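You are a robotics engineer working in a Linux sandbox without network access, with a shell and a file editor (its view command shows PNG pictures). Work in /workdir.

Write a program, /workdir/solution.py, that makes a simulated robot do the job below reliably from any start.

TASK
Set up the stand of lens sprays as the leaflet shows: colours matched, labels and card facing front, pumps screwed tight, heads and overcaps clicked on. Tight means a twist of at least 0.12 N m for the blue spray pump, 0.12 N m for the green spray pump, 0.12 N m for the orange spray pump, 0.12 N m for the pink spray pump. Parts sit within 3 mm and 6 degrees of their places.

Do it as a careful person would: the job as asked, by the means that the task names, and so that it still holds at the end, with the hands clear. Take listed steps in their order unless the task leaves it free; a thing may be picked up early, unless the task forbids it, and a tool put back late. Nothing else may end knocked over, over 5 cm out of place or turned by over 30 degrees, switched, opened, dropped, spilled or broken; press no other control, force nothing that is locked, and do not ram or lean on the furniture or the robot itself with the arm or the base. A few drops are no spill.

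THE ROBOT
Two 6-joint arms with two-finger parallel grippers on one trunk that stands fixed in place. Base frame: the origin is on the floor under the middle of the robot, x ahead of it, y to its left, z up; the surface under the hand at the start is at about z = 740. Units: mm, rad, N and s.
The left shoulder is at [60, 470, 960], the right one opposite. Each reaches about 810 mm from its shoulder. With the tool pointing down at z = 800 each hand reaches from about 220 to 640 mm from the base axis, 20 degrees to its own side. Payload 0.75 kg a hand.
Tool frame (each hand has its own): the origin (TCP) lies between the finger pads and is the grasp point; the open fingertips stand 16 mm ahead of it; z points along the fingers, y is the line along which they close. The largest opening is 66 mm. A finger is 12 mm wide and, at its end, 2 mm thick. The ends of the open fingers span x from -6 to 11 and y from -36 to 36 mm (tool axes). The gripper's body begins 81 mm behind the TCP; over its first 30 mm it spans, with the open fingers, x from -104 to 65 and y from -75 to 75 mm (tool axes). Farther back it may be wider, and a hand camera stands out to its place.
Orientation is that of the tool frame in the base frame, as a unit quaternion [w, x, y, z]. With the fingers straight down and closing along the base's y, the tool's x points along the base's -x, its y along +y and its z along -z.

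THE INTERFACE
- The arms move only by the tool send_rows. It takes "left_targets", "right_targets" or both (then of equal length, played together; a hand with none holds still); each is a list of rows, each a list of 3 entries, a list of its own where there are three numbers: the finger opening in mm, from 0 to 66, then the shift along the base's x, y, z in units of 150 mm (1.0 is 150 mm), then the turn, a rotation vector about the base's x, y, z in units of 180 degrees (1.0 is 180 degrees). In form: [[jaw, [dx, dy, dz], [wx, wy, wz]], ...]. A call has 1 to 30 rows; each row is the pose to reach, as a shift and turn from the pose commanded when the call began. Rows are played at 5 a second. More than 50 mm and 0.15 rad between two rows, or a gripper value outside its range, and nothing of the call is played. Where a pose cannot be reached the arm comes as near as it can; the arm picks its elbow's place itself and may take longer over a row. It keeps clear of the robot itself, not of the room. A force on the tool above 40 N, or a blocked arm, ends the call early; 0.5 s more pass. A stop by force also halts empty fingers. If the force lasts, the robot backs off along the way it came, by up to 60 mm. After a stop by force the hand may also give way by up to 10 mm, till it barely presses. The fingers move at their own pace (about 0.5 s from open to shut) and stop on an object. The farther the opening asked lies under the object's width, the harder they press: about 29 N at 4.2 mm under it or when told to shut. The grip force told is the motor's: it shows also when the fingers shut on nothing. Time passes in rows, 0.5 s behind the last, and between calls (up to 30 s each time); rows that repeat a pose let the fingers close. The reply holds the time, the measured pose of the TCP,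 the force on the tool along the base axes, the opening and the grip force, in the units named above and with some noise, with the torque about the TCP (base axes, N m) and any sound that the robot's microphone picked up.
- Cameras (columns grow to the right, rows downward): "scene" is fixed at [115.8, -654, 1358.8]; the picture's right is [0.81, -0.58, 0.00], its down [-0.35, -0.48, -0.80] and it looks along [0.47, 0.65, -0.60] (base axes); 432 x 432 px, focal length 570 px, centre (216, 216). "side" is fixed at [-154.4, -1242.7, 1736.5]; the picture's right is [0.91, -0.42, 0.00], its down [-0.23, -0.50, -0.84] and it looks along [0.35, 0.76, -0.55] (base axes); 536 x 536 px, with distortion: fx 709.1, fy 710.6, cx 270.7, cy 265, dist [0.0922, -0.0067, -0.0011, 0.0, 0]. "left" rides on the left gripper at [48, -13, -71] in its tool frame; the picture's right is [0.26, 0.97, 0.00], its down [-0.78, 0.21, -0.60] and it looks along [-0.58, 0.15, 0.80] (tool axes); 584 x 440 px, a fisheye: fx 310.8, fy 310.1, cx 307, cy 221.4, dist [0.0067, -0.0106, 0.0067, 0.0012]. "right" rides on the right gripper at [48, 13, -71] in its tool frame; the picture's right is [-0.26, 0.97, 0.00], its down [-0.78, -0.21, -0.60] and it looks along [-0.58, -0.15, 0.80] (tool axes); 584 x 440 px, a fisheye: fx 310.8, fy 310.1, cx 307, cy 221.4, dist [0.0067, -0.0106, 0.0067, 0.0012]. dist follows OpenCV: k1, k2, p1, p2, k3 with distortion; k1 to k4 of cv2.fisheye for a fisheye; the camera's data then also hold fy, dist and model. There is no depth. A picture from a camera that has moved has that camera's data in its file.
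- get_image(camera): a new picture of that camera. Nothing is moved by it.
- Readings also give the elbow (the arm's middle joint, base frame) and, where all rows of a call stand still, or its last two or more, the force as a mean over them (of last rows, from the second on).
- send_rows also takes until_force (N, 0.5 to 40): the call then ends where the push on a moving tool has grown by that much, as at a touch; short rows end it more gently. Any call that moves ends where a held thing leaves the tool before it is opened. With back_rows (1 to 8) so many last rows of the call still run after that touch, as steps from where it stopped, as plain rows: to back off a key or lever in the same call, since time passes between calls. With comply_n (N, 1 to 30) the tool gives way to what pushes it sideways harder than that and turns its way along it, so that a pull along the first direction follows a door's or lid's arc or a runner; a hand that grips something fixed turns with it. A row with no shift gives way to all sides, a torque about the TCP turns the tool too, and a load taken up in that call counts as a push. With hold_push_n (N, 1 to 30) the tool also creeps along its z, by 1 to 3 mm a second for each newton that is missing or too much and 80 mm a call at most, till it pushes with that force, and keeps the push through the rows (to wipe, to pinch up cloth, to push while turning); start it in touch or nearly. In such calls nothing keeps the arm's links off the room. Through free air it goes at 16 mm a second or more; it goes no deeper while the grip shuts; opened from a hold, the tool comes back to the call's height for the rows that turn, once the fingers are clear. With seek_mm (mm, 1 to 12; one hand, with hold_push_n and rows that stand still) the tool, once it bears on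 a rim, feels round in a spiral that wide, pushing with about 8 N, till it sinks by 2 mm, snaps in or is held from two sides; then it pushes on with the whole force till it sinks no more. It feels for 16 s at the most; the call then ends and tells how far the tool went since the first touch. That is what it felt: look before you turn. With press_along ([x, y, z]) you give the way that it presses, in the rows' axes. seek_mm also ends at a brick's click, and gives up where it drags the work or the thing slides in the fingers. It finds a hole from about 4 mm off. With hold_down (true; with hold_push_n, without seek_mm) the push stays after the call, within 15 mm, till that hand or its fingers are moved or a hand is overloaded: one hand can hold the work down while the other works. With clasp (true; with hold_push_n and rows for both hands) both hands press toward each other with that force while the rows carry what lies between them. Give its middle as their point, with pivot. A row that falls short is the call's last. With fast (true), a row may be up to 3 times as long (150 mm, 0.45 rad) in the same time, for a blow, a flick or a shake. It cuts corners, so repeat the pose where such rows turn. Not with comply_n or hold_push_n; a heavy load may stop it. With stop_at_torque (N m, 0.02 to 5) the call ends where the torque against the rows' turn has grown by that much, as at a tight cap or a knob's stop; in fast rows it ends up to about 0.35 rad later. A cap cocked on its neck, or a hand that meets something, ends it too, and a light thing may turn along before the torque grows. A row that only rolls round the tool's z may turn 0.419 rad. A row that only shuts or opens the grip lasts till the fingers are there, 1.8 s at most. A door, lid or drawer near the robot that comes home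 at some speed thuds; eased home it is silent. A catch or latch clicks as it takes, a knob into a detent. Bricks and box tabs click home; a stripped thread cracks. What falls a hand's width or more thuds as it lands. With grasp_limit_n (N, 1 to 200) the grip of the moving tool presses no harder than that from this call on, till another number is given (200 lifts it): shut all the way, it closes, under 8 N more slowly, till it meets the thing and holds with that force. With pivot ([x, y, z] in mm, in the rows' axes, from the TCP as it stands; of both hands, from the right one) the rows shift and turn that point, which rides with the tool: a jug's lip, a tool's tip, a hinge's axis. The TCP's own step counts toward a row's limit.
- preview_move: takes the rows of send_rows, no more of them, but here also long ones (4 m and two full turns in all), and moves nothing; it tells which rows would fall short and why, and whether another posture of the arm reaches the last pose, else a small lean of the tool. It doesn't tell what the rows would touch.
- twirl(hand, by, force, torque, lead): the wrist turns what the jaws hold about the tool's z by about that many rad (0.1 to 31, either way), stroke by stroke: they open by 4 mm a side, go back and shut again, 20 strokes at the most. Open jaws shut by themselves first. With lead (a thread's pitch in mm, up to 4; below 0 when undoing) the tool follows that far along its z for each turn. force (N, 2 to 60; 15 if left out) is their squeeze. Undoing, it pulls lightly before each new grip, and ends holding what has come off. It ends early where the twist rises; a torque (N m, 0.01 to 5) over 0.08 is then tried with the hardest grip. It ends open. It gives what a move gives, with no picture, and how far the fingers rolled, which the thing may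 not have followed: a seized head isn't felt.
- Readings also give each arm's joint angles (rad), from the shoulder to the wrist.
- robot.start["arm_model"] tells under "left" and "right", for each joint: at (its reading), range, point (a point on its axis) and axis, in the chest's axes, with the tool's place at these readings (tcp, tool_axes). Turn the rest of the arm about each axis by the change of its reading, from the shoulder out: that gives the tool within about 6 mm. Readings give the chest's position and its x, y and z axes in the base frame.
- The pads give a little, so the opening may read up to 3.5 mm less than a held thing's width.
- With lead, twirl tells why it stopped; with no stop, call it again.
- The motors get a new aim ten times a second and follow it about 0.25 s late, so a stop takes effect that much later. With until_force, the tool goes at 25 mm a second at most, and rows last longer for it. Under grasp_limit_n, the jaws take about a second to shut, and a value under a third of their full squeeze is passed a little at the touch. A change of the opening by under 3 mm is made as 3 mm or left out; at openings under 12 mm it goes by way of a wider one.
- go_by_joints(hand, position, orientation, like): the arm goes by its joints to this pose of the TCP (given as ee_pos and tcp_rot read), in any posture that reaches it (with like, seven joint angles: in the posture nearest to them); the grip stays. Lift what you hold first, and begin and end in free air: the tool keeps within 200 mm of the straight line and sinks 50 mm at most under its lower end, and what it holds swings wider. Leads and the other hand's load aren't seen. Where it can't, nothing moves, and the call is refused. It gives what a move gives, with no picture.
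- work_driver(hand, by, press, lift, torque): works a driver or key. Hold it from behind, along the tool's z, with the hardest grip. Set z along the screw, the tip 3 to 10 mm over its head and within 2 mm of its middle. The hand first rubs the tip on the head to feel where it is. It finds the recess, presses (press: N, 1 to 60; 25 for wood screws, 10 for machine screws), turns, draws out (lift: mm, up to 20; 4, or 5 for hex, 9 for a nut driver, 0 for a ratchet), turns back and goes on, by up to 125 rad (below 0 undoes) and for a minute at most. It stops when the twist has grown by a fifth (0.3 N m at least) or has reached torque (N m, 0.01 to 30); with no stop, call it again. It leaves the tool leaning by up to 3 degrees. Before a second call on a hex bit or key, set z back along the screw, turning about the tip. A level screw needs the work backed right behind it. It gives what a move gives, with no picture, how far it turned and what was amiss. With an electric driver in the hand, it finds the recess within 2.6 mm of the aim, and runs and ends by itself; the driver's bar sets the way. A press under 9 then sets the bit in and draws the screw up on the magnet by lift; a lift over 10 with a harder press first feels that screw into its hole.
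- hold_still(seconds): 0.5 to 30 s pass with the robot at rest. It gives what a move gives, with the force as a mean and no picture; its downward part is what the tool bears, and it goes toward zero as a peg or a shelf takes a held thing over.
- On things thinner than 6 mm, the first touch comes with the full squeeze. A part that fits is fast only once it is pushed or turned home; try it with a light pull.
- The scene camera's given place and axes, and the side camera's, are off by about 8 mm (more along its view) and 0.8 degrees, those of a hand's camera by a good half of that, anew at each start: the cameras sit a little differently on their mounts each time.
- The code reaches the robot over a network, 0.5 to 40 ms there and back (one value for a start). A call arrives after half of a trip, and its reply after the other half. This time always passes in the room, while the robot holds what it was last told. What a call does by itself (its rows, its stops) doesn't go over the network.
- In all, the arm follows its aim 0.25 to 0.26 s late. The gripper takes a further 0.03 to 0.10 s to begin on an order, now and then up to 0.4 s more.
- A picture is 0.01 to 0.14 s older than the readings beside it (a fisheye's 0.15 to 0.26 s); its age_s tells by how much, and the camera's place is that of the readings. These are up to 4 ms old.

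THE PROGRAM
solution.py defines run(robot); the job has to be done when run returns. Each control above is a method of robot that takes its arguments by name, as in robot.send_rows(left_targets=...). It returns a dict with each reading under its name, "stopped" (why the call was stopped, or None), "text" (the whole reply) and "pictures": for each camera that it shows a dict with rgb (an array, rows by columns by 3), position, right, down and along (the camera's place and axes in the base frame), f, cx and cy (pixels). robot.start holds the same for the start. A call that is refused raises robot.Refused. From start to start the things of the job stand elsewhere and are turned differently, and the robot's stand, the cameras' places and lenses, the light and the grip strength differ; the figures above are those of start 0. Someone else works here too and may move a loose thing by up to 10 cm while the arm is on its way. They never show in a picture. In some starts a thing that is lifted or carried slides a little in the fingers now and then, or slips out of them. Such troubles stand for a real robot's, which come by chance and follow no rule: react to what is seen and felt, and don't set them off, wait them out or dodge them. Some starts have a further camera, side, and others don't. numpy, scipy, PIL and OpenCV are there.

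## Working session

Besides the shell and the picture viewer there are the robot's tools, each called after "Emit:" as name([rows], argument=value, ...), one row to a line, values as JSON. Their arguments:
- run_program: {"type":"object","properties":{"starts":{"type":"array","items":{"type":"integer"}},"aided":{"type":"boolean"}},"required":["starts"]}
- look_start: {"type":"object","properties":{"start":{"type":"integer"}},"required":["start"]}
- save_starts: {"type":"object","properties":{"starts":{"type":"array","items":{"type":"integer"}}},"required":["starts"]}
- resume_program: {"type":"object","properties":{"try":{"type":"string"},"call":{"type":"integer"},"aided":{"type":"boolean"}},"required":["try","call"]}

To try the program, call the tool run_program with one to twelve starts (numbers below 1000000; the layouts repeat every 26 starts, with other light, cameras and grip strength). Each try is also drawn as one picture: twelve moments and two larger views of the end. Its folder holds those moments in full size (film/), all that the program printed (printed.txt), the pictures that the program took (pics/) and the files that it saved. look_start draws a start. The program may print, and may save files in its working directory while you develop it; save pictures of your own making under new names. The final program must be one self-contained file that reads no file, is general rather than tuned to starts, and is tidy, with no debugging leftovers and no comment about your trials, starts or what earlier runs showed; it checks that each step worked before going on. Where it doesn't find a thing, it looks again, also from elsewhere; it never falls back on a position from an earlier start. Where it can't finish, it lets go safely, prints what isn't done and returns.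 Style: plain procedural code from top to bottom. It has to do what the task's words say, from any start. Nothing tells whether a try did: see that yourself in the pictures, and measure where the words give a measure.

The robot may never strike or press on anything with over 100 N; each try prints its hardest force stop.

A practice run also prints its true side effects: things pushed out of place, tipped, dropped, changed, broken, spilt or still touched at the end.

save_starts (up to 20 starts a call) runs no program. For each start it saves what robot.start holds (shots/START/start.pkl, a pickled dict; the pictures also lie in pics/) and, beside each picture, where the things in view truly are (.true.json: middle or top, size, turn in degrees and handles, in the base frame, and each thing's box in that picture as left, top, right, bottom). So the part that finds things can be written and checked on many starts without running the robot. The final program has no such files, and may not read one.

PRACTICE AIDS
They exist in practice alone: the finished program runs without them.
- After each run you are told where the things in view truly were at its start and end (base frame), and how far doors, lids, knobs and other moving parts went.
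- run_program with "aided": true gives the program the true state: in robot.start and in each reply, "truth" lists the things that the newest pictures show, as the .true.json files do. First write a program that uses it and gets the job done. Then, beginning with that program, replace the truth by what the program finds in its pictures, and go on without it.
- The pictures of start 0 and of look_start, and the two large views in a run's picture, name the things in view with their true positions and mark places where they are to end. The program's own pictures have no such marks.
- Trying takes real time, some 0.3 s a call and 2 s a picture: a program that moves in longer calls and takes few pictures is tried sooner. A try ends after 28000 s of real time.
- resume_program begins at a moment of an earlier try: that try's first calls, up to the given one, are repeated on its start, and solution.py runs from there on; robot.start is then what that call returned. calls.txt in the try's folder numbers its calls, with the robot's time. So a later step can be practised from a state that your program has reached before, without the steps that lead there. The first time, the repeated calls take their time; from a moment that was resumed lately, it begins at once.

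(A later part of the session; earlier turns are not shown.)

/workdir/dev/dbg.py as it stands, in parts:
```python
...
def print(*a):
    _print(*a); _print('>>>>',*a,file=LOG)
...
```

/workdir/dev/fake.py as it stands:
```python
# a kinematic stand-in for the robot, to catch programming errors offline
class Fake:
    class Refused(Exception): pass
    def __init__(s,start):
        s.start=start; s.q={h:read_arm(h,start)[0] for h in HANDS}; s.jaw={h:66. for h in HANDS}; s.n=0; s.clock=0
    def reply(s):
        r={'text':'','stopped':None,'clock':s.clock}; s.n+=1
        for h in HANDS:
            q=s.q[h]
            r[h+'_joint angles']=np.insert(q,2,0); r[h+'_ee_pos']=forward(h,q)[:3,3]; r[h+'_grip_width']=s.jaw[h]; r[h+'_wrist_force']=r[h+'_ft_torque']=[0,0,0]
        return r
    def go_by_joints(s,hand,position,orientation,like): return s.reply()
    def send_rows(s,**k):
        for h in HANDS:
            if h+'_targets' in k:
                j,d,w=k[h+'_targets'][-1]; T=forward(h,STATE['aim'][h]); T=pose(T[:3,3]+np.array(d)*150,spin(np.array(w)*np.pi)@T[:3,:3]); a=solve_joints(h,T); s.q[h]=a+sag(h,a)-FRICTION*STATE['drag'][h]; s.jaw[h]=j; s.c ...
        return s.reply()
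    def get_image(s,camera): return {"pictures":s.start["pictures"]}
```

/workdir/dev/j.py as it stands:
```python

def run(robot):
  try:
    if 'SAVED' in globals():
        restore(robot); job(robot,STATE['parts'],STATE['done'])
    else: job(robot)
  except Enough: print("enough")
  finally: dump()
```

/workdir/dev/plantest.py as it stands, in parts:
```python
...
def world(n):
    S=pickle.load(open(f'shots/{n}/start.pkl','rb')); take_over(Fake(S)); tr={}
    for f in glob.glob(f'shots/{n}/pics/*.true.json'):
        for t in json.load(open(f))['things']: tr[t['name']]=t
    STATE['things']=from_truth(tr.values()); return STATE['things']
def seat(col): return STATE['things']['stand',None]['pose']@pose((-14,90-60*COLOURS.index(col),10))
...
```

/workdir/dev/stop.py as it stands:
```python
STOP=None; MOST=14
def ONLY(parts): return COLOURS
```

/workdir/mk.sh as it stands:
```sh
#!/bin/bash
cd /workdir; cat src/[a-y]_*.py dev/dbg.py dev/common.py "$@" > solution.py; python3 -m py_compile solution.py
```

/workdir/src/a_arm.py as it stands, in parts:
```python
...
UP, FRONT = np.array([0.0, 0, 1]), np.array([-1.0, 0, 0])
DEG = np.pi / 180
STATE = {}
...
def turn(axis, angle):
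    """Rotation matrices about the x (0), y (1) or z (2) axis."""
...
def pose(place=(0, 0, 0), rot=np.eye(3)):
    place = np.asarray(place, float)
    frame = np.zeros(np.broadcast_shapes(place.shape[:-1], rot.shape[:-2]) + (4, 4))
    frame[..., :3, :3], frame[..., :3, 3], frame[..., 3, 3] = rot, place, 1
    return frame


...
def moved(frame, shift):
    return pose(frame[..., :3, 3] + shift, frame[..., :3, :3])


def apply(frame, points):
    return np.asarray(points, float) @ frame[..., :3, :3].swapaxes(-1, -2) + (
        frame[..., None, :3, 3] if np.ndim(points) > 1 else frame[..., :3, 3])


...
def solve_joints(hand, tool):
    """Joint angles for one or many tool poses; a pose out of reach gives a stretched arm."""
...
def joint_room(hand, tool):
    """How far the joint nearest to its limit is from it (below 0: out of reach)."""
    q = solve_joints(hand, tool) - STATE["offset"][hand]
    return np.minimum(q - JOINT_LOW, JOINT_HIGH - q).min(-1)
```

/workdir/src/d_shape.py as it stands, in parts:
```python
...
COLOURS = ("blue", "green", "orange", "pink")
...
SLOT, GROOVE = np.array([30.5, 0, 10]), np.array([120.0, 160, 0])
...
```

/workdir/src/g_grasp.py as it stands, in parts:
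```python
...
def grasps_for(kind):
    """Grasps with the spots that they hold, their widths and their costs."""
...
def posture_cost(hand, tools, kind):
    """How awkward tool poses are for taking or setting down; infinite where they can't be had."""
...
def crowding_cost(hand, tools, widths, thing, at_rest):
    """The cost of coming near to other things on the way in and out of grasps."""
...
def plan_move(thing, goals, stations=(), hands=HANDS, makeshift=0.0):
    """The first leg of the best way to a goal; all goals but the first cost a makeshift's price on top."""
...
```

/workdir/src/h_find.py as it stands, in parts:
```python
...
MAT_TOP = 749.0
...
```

```bash
cd /workdir && cat src/j_job.py src/k_run.py dev/dbg.py dev/common.py
```

```text
# ---------------------------------------------------------------- the steps of the leaflet

TWIST, THREAD_LENGTH, THREAD_PITCH = 0.12, 6.0, 2.0


def seated(base, seat):
    """The pose at a seat on a base, facing the way that the stand faces."""
    return pose(apply(base["pose"], seat), the("stand")["pose"][:3, :3])


def misplacement(thing, seat, hand):
    """Looks how far a thing that was let go lies off its seat: the shift, and the turn about the upright."""
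    views, back, base = [look(hand)], backed_off(tool_pose(hand), 1.2), thing["base"]
    if is_free(hand, back):
        slide(hand, back, jaw=max(STATE["jaw"][hand], 30), rest=1)
        views.append(look(hand))
    trials = []
    for place in (seat, thing["seat"][:3, 3]):
        seat_on(thing, base, inverse(base["pose"]) @ seated(base, place))
        trials.append((fit_resting(thing, views, 1.5, 2.5) * (0.85 if trials else 1), inverse(base["pose"]) @ thing["pose"]))
    quality, found = max(trials, key=lambda trial: trial[0])
    seat_on(thing, base, found)
    if quality < 0.15:
        raise Failed(f"the {name_of(thing)} is not seen in its place")
    if thing["kind"] == "bottle":
        if mark_shown(thing, views, thing["pose"]) < 0.5:
            orient(thing, views + view_of(middle_of(thing)[None], [thing], toward=FRONT + 0.6 * UP, away=200))
        seat_on(thing, base, inverse(base["pose"]) @ thing["pose"])
    miss = inverse(seated(base, seat)) @ thing["pose"]
    note("RESULT", name_of(thing), miss[:3, 3], rotvec(miss[:3, :3])[2] / DEG, np.array([trial[0] for trial in trials]))
    return miss[:3, 3], rotvec(miss[:3, :3])[2]


def stand_bottle(bottle):
    stand, seat = the("stand"), POCKETS[bottle["colour"]]
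    pick_up(bottle, [seated(stand, seat)])
    insert(bottle, stand, seat, stand["pose"][:3, :3])
    shift, yaw = misplacement(bottle, seat, let_go(bottle, stand))
    if norm(shift) > 5 or abs(yaw) > 10 * DEG:
        raise Failed("it does not sit in its pocket with the label to the front")
    seat_on(bottle, stand, pose(seat))


def drop_in(pump, bottle):
    """Sets a pump loosely on a bottle's neck."""
    goals, loose = turned(seated(bottle, SEATS["pump"]), 15), SEATS["pump"] + THREAD_LENGTH * UP
    pump["turns"] = 0.0
    pick_up(pump, goals)
    insert(pump, bottle, SEATS["pump"], best_goal(pump, goals, 80)[:3, :3])
    if norm(misplacement(pump, loose, let_go(pump, bottle))[0]) > 5:
        raise Failed("it does not sit on the neck")


def screwing_arc(pump):
    """The hand, and its grasps along the best stroke round a pump's collar."""
    best = (-np.inf, None, None)
    for hand in HANDS:
        for pitch in (35, 45, 55, 65):
            rots = aimed(np.arange(165, -166, -15) * DEG, pitch * DEG)
            grasps = pose(10.5 * UP - rots @ (PAD + (0, 0, 10)), rots)
            tools = moved(grasps, pump["pose"][:3, 3])
            cost = posture_cost(hand, tools, "head")
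            cost[clearance(hand, moved(tools, -6 * UP), 36, (pump,), alone=True) < 0] = np.inf
            for count in (9, 7, 5, 4):
                merits = 0.75 * count - np.lib.stride_tricks.sliding_window_view(cost, count).max(1)
                if merits.max() > best[0]:
                    best = (merits.max(), hand, grasps[merits.argmax():][:count])
    if best[1] is None:
        raise Failed("neither hand can turn it")
    return best[1:]


def stroke(hand, pump, grasps, force, free=None, limit=np.inf):
    """Turns the fingers round a pump, open or shut with a force, and goes back.

    Given the twists of a free stroke, it goes piece by piece, returns the twists read beyond
    those, and ends where three in a row pass a limit.
    """
    middle, twists = pump["pose"][:3, 3], []
    path = solve_joints(hand, moved(grasps[1:], middle))
    if force:
        grip(hand, force)
    for piece in [path] if free is None else path[:, None]:
        drive(hand, piece, force=-2 * UP * bool(force), point=middle, pace=12, rest=1)
        twists += [0.0] * len(piece) if free is None else [STATE["reading"][hand + "_ft_torque"][2] - free[len(twists)]]
        if len(twists) > 2 and np.mean(twists[-3:]) > limit:
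            break
    drive(hand, [joints(hand)])
    set_jaw(hand, 36)
    drive(hand, solve_joints(hand, moved(grasps[len(twists)::-1], middle + 2 * UP)), pace=25)
    learn_bias(hand)
    return twists


def screw_tight(pump, bottle):
    """Turns a pump down its thread stroke by stroke, till a firm grip meets well over the twist asked for."""
    hand, grasps = screwing_arc(pump)
    note("ARC", hand, len(grasps), np.arctan2(grasps[0, 1, 2], grasps[0, 0, 2]) / DEG, np.arcsin(-grasps[0, 2, 2]) / DEG)
    park(OTHER[hand])
    follow_thread(pump, bottle)
    close_in(hand, pump, inverse(pump["pose"]) @ moved(grasps[0], pump["pose"][:3, 3]), 36)
    free, force, tight, most = stroke(hand, pump, grasps, 0, np.zeros(len(grasps))), 14, False, pump["turns"] + 6
    while pump["turns"] < most and not tight:
        follow_thread(pump, bottle)
        if fit_resting(bottle, [look(hand)], 1.0, 0.4) < 0.12:
            raise Failed("it is not seen between the fingers")
        descend(hand, moved(grasps[0], pump["pose"][:3, 3]), PAD + (0, 0, 10), within=0.8)
        limit, near = TWIST if force == 14 else 1.5 * TWIST, (pump["turns"] + 0.6) * THREAD_PITCH > THREAD_LENGTH
        twists = stroke(hand, pump, grasps, force, free if near else None, limit)
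        pump["turns"] += len(twists) / 24
        note("STROKE", pump["turns"], force, np.array(twists))
        tight = force > 14 and np.mean(twists[-3:]) > limit
        if np.mean(twists[-3:]) > TWIST or (pump["turns"] - 1) * THREAD_PITCH > THREAD_LENGTH:
            force = min(force + 6, 38)
    withdraw(hand, 36)
    if not tight:
        raise Failed("it does not get tight")
    misplacement(pump, SEATS["pump"], hand)
    seat_on(pump, bottle, pose(SEATS["pump"]))


def follow_thread(pump, bottle):
    seat_on(pump, bottle, pose(SEATS["pump"] + max(THREAD_LENGTH - pump["turns"] * THREAD_PITCH, 0) * UP))


def fit_pump(pump):
    bottle = the("bottle", pump["colour"])
    if pump.get("base") and not pump["sure"]:
        inspect(pump)
    if not pump.get("base"):
        drop_in(pump, bottle)
    mark("screw_" + pump["colour"])
    screw_tight(pump, bottle)


def press_top(thing):
    """Leans on the top of a head or an overcap with shut fingertips; returns the hand and the force reached."""
    rots = aimed(*lattice(np.arange(-180, 180, 15), [45, 55, 65]).T * DEG)
    top = apply(thing["pose"], 2 * SHAPES[thing["kind"]][0]["middle"])
    tools = pose(top - rots @ FINGERTIP, rots)
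    costs = np.array([np.where(clearance(hand, tools, 30, (thing,), alone=True) > 3, posture_cost(hand, tools, "cap"), np.inf)
                      + norm(solve_joints(hand, tools) - joints(hand)) for hand in HANDS])
    if not np.isfinite(costs.min()):
        raise Failed("neither hand can press it")
    number, k = np.unravel_index(costs.argmin(), costs.shape)
    hand = HANDS[number]
    note("TOP", hand, np.arctan2(rots[k, 1, 2], rots[k, 0, 2]) / DEG, np.arcsin(-rots[k, 2, 2]) / DEG)
    park(OTHER[hand])
    close_in(hand, thing, inverse(thing["pose"]) @ tools[k], 0)
    force = press(hand, 33)
    withdraw(hand, 0)
    return hand, force


def click_on(thing):
    """Sets a head or an overcap on its pump and presses it till it snaps home."""
    pump, seat = the("pump", thing["colour"]), SEATS[thing["kind"]]
    if thing.get("base") and not thing["sure"] and not STATE["snaps"]:
        inspect(thing)
    if not STATE["snaps"] and (not thing.get("base") or thing["seat"][2, 3] > seat[2] + 13):
        goals = turned(seated(pump, seat), 15)
        pick_up(thing, goals)
        mark("held_" + name_of(thing).replace(" ", "_"))
        insert(thing, pump, seat, best_goal(thing, goals, 45)[:3, :3])
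        shift = misplacement(thing, seat, let_go(thing, pump))[0]
        if not STATE["snaps"] and (norm(shift[:2]) > 5 or shift[2] > 13):
            raise Failed("it does not sit on its pump")
    firm = 0
    for _ in range(3):
        if not STATE["snaps"] and firm < 2:
            seat_on(thing, pump, pose(seat + np.clip(thing["seat"][2, 3] - seat[2], 1, 6) * UP))
            hand, force = press_top(thing)
            firm += misplacement(thing, seat, hand)[0][2] < 2 and force > 27
    note("SNAPPED", STATE["snaps"], firm)
    if not STATE["snaps"] and firm < 2:
        raise Failed("it does not click on")
    seat_on(thing, pump, pose(seat))


def hold_card(card, goal, hands):
    """Has one of some hands hold the card so that it reaches a goal; if need be, they pass it on."""
    between = pose((420, 0, MAT_TOP + 145), the("stand")["pose"][:3, :3])
    goal = between if goal is None else goal
    for _ in range(4):
        hand = card.get("hand")
        if hand in hands and joint_room(hand, np.array([tool_for(card, goal, up) for up in (0, 40)])).min() > -0.06:
            return
        if hand:
            park(OTHER[hand])
            travel(hand, tool_for(card, between))
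        elif not card["sure"]:
            inspect(card)
        plan = plan_move(card, [goal], hands=hands) or plan_move(card, [between])
        if plan is None:
            break
        note("PLAN card", STATE["dbg"])
        take(card, plan)
        mark("card_" + card["hand"])
    raise Failed("no way is found to move it")


def corner_miss(card, goal, corner):
    """How far a corner of the held card is from its goal, in a new picture by the other hand."""
    if fit_held(card, [look(OTHER[card["hand"]])]) < 0.2:
        raise Failed("it is not seen in the hand")
    miss = (apply(place_of(card), corner) - apply(goal, corner)) @ the("stand")["pose"][:3, :3]
    note("  corner", miss, rotvec(place_of(card)[:3, :3] @ goal[:3, :3].T) / DEG)
    return miss


def steer_corner(card, goal, corner, drop, gain):
    spot = apply(card["pose"], corner)
    steer(card["hand"], spot, gain * miss_at(card["hand"], tool_for(card, goal), spot), drop, drop)


def find_groove(card, tilted, corner, depth):
    """Sweeps the card's sinking corner across a groove till it drops in; returns how far aside that is."""
    hand, across = card["hand"], tilted[:3, 0]
    for sweep in (0.6, -0.7, 1.0, -1.2, 0.7, -0.6):
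        trial = moved(tilted, -1.5 * sweep * across)
        drive(hand, solve_joints(hand, np.array([tool_for(card, trial, depth + up) for up in (17, 12, 8)])), pace=4)
        learn_bias(hand)
        miss = corner_miss(card, tilted, corner)
        for _ in range(8):
            if miss[2] < depth + 1 or (miss[2] < depth + 3 and abs(miss[0] + 1.5 * sweep) < 0.7 and abs(miss[1]) < 1.2):
                break
            steer_corner(card, trial, corner, np.clip(miss[2] - depth - 2, 0, 3), 0.7)
            miss = corner_miss(card, tilted, corner)
        for step in (-1.5, -1, 0, 1, 2, 3):
            steer_corner(card, moved(tilted, step * sweep * across), corner, 1.5, 0.7)
            miss = corner_miss(card, tilted, corner)
            if miss[2] < depth - 2.5:
                if abs(miss[0]) > 4.5:
                    raise Failed("its corner is beside the groove")
                return miss[0]
    raise Failed("its corner does not find the groove")


def sink_card(card, goal, tilted, corner, depth):
    """With one corner in a groove: slides the card to that end, levels it, and lets it down."""
    hand, along, ends = card["hand"], goal[:3, :3] @ unit(corner), np.array([corner, -corner])
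    for _ in range(4):
        if corner_miss(card, tilted, corner)[2] < depth - 4:
            break
        steer_corner(card, tilted, corner, 2.5, 0.4)
    for push in (4, 7, 10):
        for frame, height in ((tilted, depth - 7), (goal, depth - 12)):
            drive(hand, line_to(hand, tool_for(card, moved(frame, push * along), height), 2), pace=2)
        corner_miss(card, goal, corner)
        if apply(inverse(goal) @ place_of(card), ends)[:, 2].max() < depth - 3:
            break
    else:
        raise Failed("its other corner does not find the groove")
    for height in (-1, -4):
        aside = (place_of(card) - goal)[:3, 3] * (1, 1, 0)
        drive(hand, line_to(hand, tool_for(card, moved(goal, aside), height), 2), pace=2)
        corner_miss(card, goal, corner)
        if apply(inverse(goal) @ place_of(card), ends)[:, 2].max() < 4:
            break


def slot_card(card, base, place, depth, hands):
    """Puts the card into a groove with its far corner first, watched by the other hand's camera."""
    hold_card(card, base["pose"] @ place, hands)
    hand, far = card["hand"], SIDE[card["hand"]]
    corner, views = np.array([0, 110 * far, 0]), []
    slanted = place @ pose(corner - (0, far, 0), turn(0, -3.5 * DEG * far)) @ pose(-corner)
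    park(OTHER[hand])
    travel(hand, tool_for(card, base["pose"] @ slanted, depth + 22))
    seen = apply(base["pose"] @ place, [corner + depth * UP, corner * 0.8 + (depth + 45) * UP])
    for toward in ((-1, 0.3 * far, 0.8), (-0.4, far, 0.8)):
        views += watch(OTHER[hand], seen, [card, base], views, toward, 200)
    if min(fit_resting(base, views, 3, 2.5), fit_held(card, views)) < 0.2:
        raise Failed("it is not seen over the groove")
    mark("card_over")
    goal, tilted = base["pose"] @ place, base["pose"] @ slanted
    aside = find_groove(card, tilted, corner, depth) * goal[:3, 0]
    sink_card(card, moved(goal, aside), moved(tilted, aside), corner, depth)
    let_go(card)
    quality = fit_resting(card, [look(OTHER[hand])], 2, 3)
    note("MISS card", quality, apply(inverse(goal) @ card["pose"], [corner, -corner])[:, 2], rotvec(card["pose"][:3, :3]) / DEG)
    if quality < 0.15 or apply(inverse(goal) @ card["pose"], [corner, -corner])[:, 2].max() > 10:
        raise Failed("it does not sit down in the groove")


def card_to_slot(card):
    slot_card(card, the("stand"), pose(SLOT), 20, HANDS)


def card_to_holder(card):
    """The holder's groove is no longer than the card, so the card's left end is left resting on its rim."""
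    slot_card(card, the("holder"), pose(GROOVE + (0, -102, 0), turn(1, -3 * DEG) @ turn(0, 4.9 * DEG)) @ pose((0, 110, 0)), 18, ["left"])


def is_behind_card(thing):
    x, y, _ = apply(inverse(the("holder")["pose"]), middle_of(thing)) - GROOVE
    return x > 0 and abs(y) < 170


def bring_forward(bottle):
    """The right hand holds the card out of the way while the left one sets a bottle down in the open."""
    hold_card(the("card"), None, ["right"])
    park("left")
    park("right")
    inspect(bottle)
    plan = plan_move(bottle, way_stations(bottle))
    if plan is None:
        raise Failed("no way is found to take it from behind the card")
    note("PLAN", name_of(bottle), STATE["dbg"])
    take(bottle, plan)
    set_down(bottle, plan["goal"])


# ---------------------------------------------------------------- the job

STEPS = (("bottle", stand_bottle), ("pump", fit_pump), ("head", click_on), ("cap", click_on))


def set_up(parts, done):
    card, colours = the("card"), ONLY(parts)
    for kind, step in STEPS:
        for _ in range(2):
            for thing in sorted((parts[kind, colour] for colour in colours), key=is_behind_card):
                if name_of(thing) in done:
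                    continue
                mark(kind + "_" + thing["colour"])
                if kind == "bottle" and is_behind_card(thing):
                    attempt(bring_forward, thing, 3)
                    mark("brought")
                    if card.get("hand") and not attempt(card_to_holder, card, 3):
                        attempt(card_to_slot, card, 3)
                    mark("returned")
                if attempt(step, thing):
                    done.append(name_of(thing))
        colours = [colour for colour in colours if f"{colour} {kind}" in done]
        if STOP == kind:
            return
    mark("card")
    if attempt(card_to_slot, card, 4):
        done.append("card")


def give_up(load):
    """Lowers a thing that could not be put anywhere till it bears, and lets it go."""
    hand = load["hand"]
    height = apply(place_of(load), outer_points(load))[:, 2].min() - MAT_TOP + 12
    descend(hand, moved(tool_pose(hand), -height * UP), FINGERTIP, height + 5)
    let_go(load)


def job(robot, parts=None, done=None):
    done = done or []
    try:
        if parts is None:
            take_over(robot)
            parts = find_all(survey())
        STATE["parts"], STATE["done"] = parts, done
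        set_up(parts, done)
    except Failed as trouble:
        print(trouble)
    for hand in HANDS:
        try:
            if load_of(hand):
                give_up(load_of(hand))
            park(hand)
        except Failed as trouble:
            print(trouble)
    left = [name for name in [f"{colour} {kind}" for kind, _ in STEPS for colour in COLOURS] + ["card"] if name not in done]
    print("Not done: " + ", ".join(left) if left else "The stand is set up.")
import pickle, time, copy, base64, zlib
np.set_printoptions(precision=2, suppress=True, linewidth=170)
STEERS=[]; VIEWS=[]; TEXTS=[]; MARKS={}; BASE=[0]; TRUTH=[None]
_look=look
def look(hand):
    v=_look(hand); v['things']=copy.deepcopy(STATE['things']); v['truth']=TRUTH[0]; VIEWS.append(dict(v,rgb=None,call=BASE[0]+len(TEXTS),jpg=cv2.imencode('.jpg',v['rgb'],[cv2.IMWRITE_JPEG_QUALITY,93,cv2.IMWRITE_JPEG_SAMPLING_FACTOR,cv2.IMWRITE_JPEG_SAMPLING_FACTOR_444])[1])); v.pop('things'); v.pop('truth'); return v
def snapshot():
    s={k:v for k,v in STATE.items() if k not in('robot','dbg','views')}; s['lens']={h:dict(v,rgb=np.zeros((440,584,0))) for h,v in s.get('lens',{}).items()}; s['reading']={k:v for k,v in s['reading'].items() if k!='pictures'}
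    return copy.deepcopy(s)
def mark(name):
    MARKS[name]=(BASE[0]+len(TEXTS),snapshot()); note('MARK',name,MARKS[name][0])
def dump():
    LOG.flush()
    for i in range(0,len(VIEWS),200): pickle.dump(VIEWS[i:i+200],open('v%04d.pkl'%i,'wb'))
    pickle.dump((None,snapshot(),STATE['robot'].start.get('truth')),open('views.pkl','wb')); pickle.dump(STEERS,open('steers.pkl','wb'))
    pickle.dump(TEXTS,open('texts.pkl','wb')); mark('end'); pickle.dump(MARKS,open('marks.pkl','wb'))
_print=print; LOG=open('log.txt','w'); TROUBLES=[0]
class Enough(Exception): pass
def print(*a):
    _print(*a); _print('>>>>',*a,file=LOG)
def note(*a):
    _print('%4d'%len(VIEWS),*[str(x).replace('np.float64','').replace('np.int64','') if not isinstance(x,float) else round(x,2) for x in a],file=LOG); LOG.flush()
    if a[0]=='TROUBLE':
        TROUBLES[0]+=1
        if TROUBLES[0]>=MOST: raise Enough()
_call=call
def call(name,**k):
    r=_call(name,**k); TEXTS.append((name,r['text'])); TRUTH[0]=r.get('truth')
    extra=[l for l in r['text'].split('\n') if not l.startswith(('stops so far','clock','left_','right_','chest','left joints','right joints'))]
    if extra and name!='get_image' and name!='go_by_joints': note('  SAID',' | '.join(extra)[:200])
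    return r
def restore(robot):
    n,s=pickle.loads(zlib.decompress(base64.b64decode(SAVED))); STATE['snaps']=0; STATE.update(s); STATE['robot']=robot; BASE[0]=n
    if not STATE.get('lens'): STATE['lens']={h:look(h) for h in HANDS}
    return STATE['things']
KIND={'bottle':'bottle','pump':'pump','head':'head','overcap':'cap','card':'card'}
def from_truth(truth):
    th={}
    for t in truth:
        w=t['name'].split()
        if w[-1] not in KIND: continue
        kind=KIND[w[-1]]; col=w[0] if kind!='card' else None
        R=turn(2,(t['yaw']+90)*DEG)
        if t['tilt']>45: R=turn(2,t['yaw']*DEG)@turn(1,90*DEG)
        cz={'bottle':37,'pump':-10,'head':7,'cap':13.5,'card':85}[kind]
        th[kind,col]=dict(kind=kind,colour=col,pose=pose(np.array(t['centre'])-R@[0,0,cz],R))
    C=th['card',None]['pose'][:3,3]
    for k in FIXED: th[k,None]=dict(kind=k,colour=None,pose=pose(C+(-117,-160,-1)))
    return th
def aided_world(robot):
    take_over(robot)
    views=survey()
    tr={}
    for r in [robot.start]+[call('get_image',camera='scene')]:
        for t in r['truth']: tr[t['name']]=t
    th=STATE['things']=from_truth(tr.values())
    for k,t in th.items():
        if k[0] in('fixtures','mat'): continue
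        fit(t,views,[4,4,3,0,0.03*(k[0]=='card'),0.2*has_heading(t)])
    for k in('fixtures','mat'): th[k,None]['pose']=th['stand',None]['pose']
    return th
def truth(*names):
    r=call('get_image',camera='scene')
    for t in r['truth']:
        if any(n in t['name'] for n in names): note('TRUE',t['name'],t['centre'],t['yaw'],t['tilt'],t['foot_top_z'])
def seat(col): return STATE['things']['stand',None]['pose']@pose((-14,90-60*COLOURS.index(col),10))
```

```bash
sleep 100; cat /tmp/ft.txt; cat /tmp/pt.txt; pgrep -fa 'dev/(find|plan)test' | head
```

```text
== 023_start7 [2.87 1.31 3.17]
   bottle green [  4.09  -3.54 -10.08] 90 DOUBT [0. 0.] [0.7  0.26 0.69 0.42]
== 023_start3 [0.33 2.87 2.7 ]
== 0 [640. 180.]
 NEEDS CARD AWAY  green [692. 185.] ([('left', (23.0), [([-46.0, 50.0], '', 17.2), ([60.0, 50.0], '', 2.7)]), ('left', (50.0), [([-120.0, 45.0], 'F', 3.5), ([0.0, 45.0], '', 0.5)])], 14) 4.9
  card (array([ -1.,   0., 161.]), "([('left', (158), [([-86.0, 30.0], '', 4.7), ([-90.0, 30.0], '', 1.0)])], 4)")
== 18 [640. 130.]
 NEEDS CARD AWAY  green [682. 160.] ([('left', (23.0), [([1.0, 40.0], '', 11.0), ([-120.0, 40.0], '', 3.5)]), ('left', (50.0), [([60.0, 45.0], '', 0.5), ([-0.0, 45.0], 'F', 4.0)])], -7) 4.3
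  card (array([ -1.,  60., 161.]), "([('left', (158), [([-86.0, 30.0], '', 6.5), ([-90.0, 30.0], '', 2.8)])], 4)")
== 6 [690. 130.]
  card (array([ -1., 103., 161.]), "([('left', (158), [([-76.0, 20.0], '', 16.5), ([-90.0, 20.0], '', 6.5)])], 14)")
== 14 [690. 130.]
  card (array([ -1., 103., 161.]), "([('left', (158), [([-76.0, 20.0], '', 16.5), ([-90.0, 20.0], '', 6.5)])], 14)")
== 15 [690.  80.]
  card None
== 19 [690. 130.]
  card (array([ -1., 103., 161.]), "([('left', (158), [([-76.0, 20.0], '', 16.5), ([-90.0, 20.0], '', 6.5)])], 14)")
4371 timeout 560 python3 dev/findtest.py 023_start7 023_start3 023_start6 023_start0
```

```bash
cd /workdir && cat > /tmp/t15.py <<'E'
import sys
sys.argv=['x']
src=open('/workdir/dev/plantest.py').read().split("if __name__")[0]
exec(src)
for n in (15,):
    th=world(n); card=th['card',None]
    for c in COLOURS:
        if ('bottle',c) in th: th['bottle',c]['pose']=seat(c)
    between=pose((420,0,MAT_TOP+145))
    p=plan_move(card,[between]); print(p and STATE['dbg'])
    if p:
        print(p['hand'], joint_room(p['hand'], np.array([moved(th['stand',None]['pose']@pose(SLOT)@p['grasp'],u*UP) for u in (0,40)])))
        print(solve_joints(p['hand'],th['stand',None]['pose']@pose(SLOT)@p['grasp']))
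    print(th['stand',None]['pose'])
    grasps, spots, widths, extra = grasps_for('card')
    frame=card['pose']
    for a in (14,17,20,25):
        tools=pose(apply(frame, spots), turn(2, a*DEG)) @ moved(frame@grasps, -apply(frame, spots))
        c=posture_cost('left',tools,'card'); ok=np.isfinite(c)
        print(a,ok.sum(), [(spots[k],np.arcsin(-tools[k,2,2])/DEG,c[k]) for k in np.nonzero(ok)[0]])
        if ok.any(): print(crowding_cost('left',tools[ok],widths[ok],card,None))
E
python3 /tmp/t15.py; cat /tmp/ft.txt
```

```text
([('left', np.int64(158), [([-73.0, 20.0], '', 17.8), ([-90.0, 20.0], '', 4.3)])], 17)
left [-0.03 -0.1 ]
[ 0.45  1.22  0.41  1.21  1.13 -1.47]
[[  1.   0.   0. 573.]
 [  0.   1.   0. -80.]
 [  0.   0.   1. 749.]
 [  0.   0.   0.   1.]]
14 4 [(array([  0, 102, 158]), np.float64(10.0), np.float64(6.689833286960729)), (array([  0, 102, 158]), np.float64(10.0), np.float64(10.330038215306253)), (array([  0, 102, 158]), np.float64(20.0), np.float64(7.259889016744907)), (array([  0, 102, 158]), np.float64(20.0), np.float64(10.654446013813493))]
[0. 0. 0. 0.]
17 8 [(array([  0, 102, 158]), np.float64(-0.0), np.float64(5.821959597441437)), (array([  0, 102, 158]), np.float64(-0.0), np.float64(9.376542671965474)), (array([  0, 102, 158]), np.float64(10.0), np.float64(4.126348124925325)), (array([  0, 102, 158]), np.float64(10.0), np.float64(7.443466657390461)), (array([  0, 102, 158]), np.float64(20.0), np.float64(3.761539732957489)), (array([  0, 102, 158]), np.float64(20.0), np.float64(6.9251429418317585)), (array([  0, 102, 158]), np.float64(29.999999999999996), np.float64(6.610330841947167)), (array([  0, 102, 158]), np.float64(29.999999999999996), np.float64(9.169340539927166))]
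[0. 0. 0. 0. 0. 0. 0. 0.]
20 10 [(array([  0,  60, 158]), np.float64(29.999999999999996), np.float64(9.366620658423905)), (array([  0,  60, 158]), np.float64(29.999999999999996), np.float64(11.241178339657374)), (array([  0, 102, 158]), np.float64(-0.0), np.float64(4.375498006024715)), (array([  0, 102, 158]), np.float64(-0.0), np.float64(7.737910251218299)), (array([  0, 102, 158]), np.float64(10.0), np.float64(2.9026763373221267)), (array([  0, 102, 158]), np.float64(10.0), np.float64(6.101271263976148)), (array([  0, 102, 158]), np.float64(20.0), np.float64(2.33514302910829)), (array([  0, 102, 158]), np.float64(20.0), np.float64(5.425179552791674)), (array([  0, 102, 158]), np.float64(29.999999999999996), np.float64(3.1175433843033966)), (array([  0, 102, 158]), np.float64(29.999999999999996), np.float64(6.034710885906319))]
[0. 0. 0. 0. 0. 0. 0. 0. 0. 0.]
25 12 [(array([  0,  60, 158]), np.float64(29.999999999999996), np.float64(2.8371291765400795)), (array([  0,  60, 158]), np.float64(29.999999999999996), np.float64(5.664678287384109)), (array([  0, 102, 158]), np.float64(-0.0), np.float64(3.6485969671116303)), (array([  0, 102, 158]), np.float64(-0.0), np.float64(6.686054170927962)), (array([  0, 102, 158]), np.float64(10.0), np.float64(1.903550284062812)), (array([  0, 102, 158]), np.float64(10.0), np.float64(5.004958057747793)), (array([  0, 102, 158]), np.float64(20.0), np.float64(1.3067332895749058)), (array([  0, 102, 158]), np.float64(20.0), np.float64(4.340306976085859)), (array([  0, 102, 158]), np.float64(29.999999999999996), np.float64(1.3478496029127163)), (array([  0, 102, 158]), np.float64(29.999999999999996), np.float64(4.306434782098668)), (array([  0, 102, 158]), np.float64(39.99999999999999), np.float64(4.166548875974406)), (array([  0, 102, 158]),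 np.float64(39.99999999999999), np.float64(6.36691334499528))]
[0. 0. 0. 0. 0. 0. 0. 0. 0. 0. 0. 0.]
== 023_start7 [2.87 1.31 3.17]
   bottle green [  4.09  -3.54 -10.08] 90 DOUBT [0. 0.] [0.7  0.26 0.69 0.42]
== 023_start3 [0.33 2.87 2.7 ]
```

```bash
cd /workdir && pkill -f findtest; ./mk.sh dev/stop.py dev/j.py && python3 dev/names.py | head
```

```text
unused {'total'} in colour_match
UNDEFINED ['SAVED'] in restore
unused {'parts'} in ONLY
unused globals ['aided_world', 'run', 'time']
```

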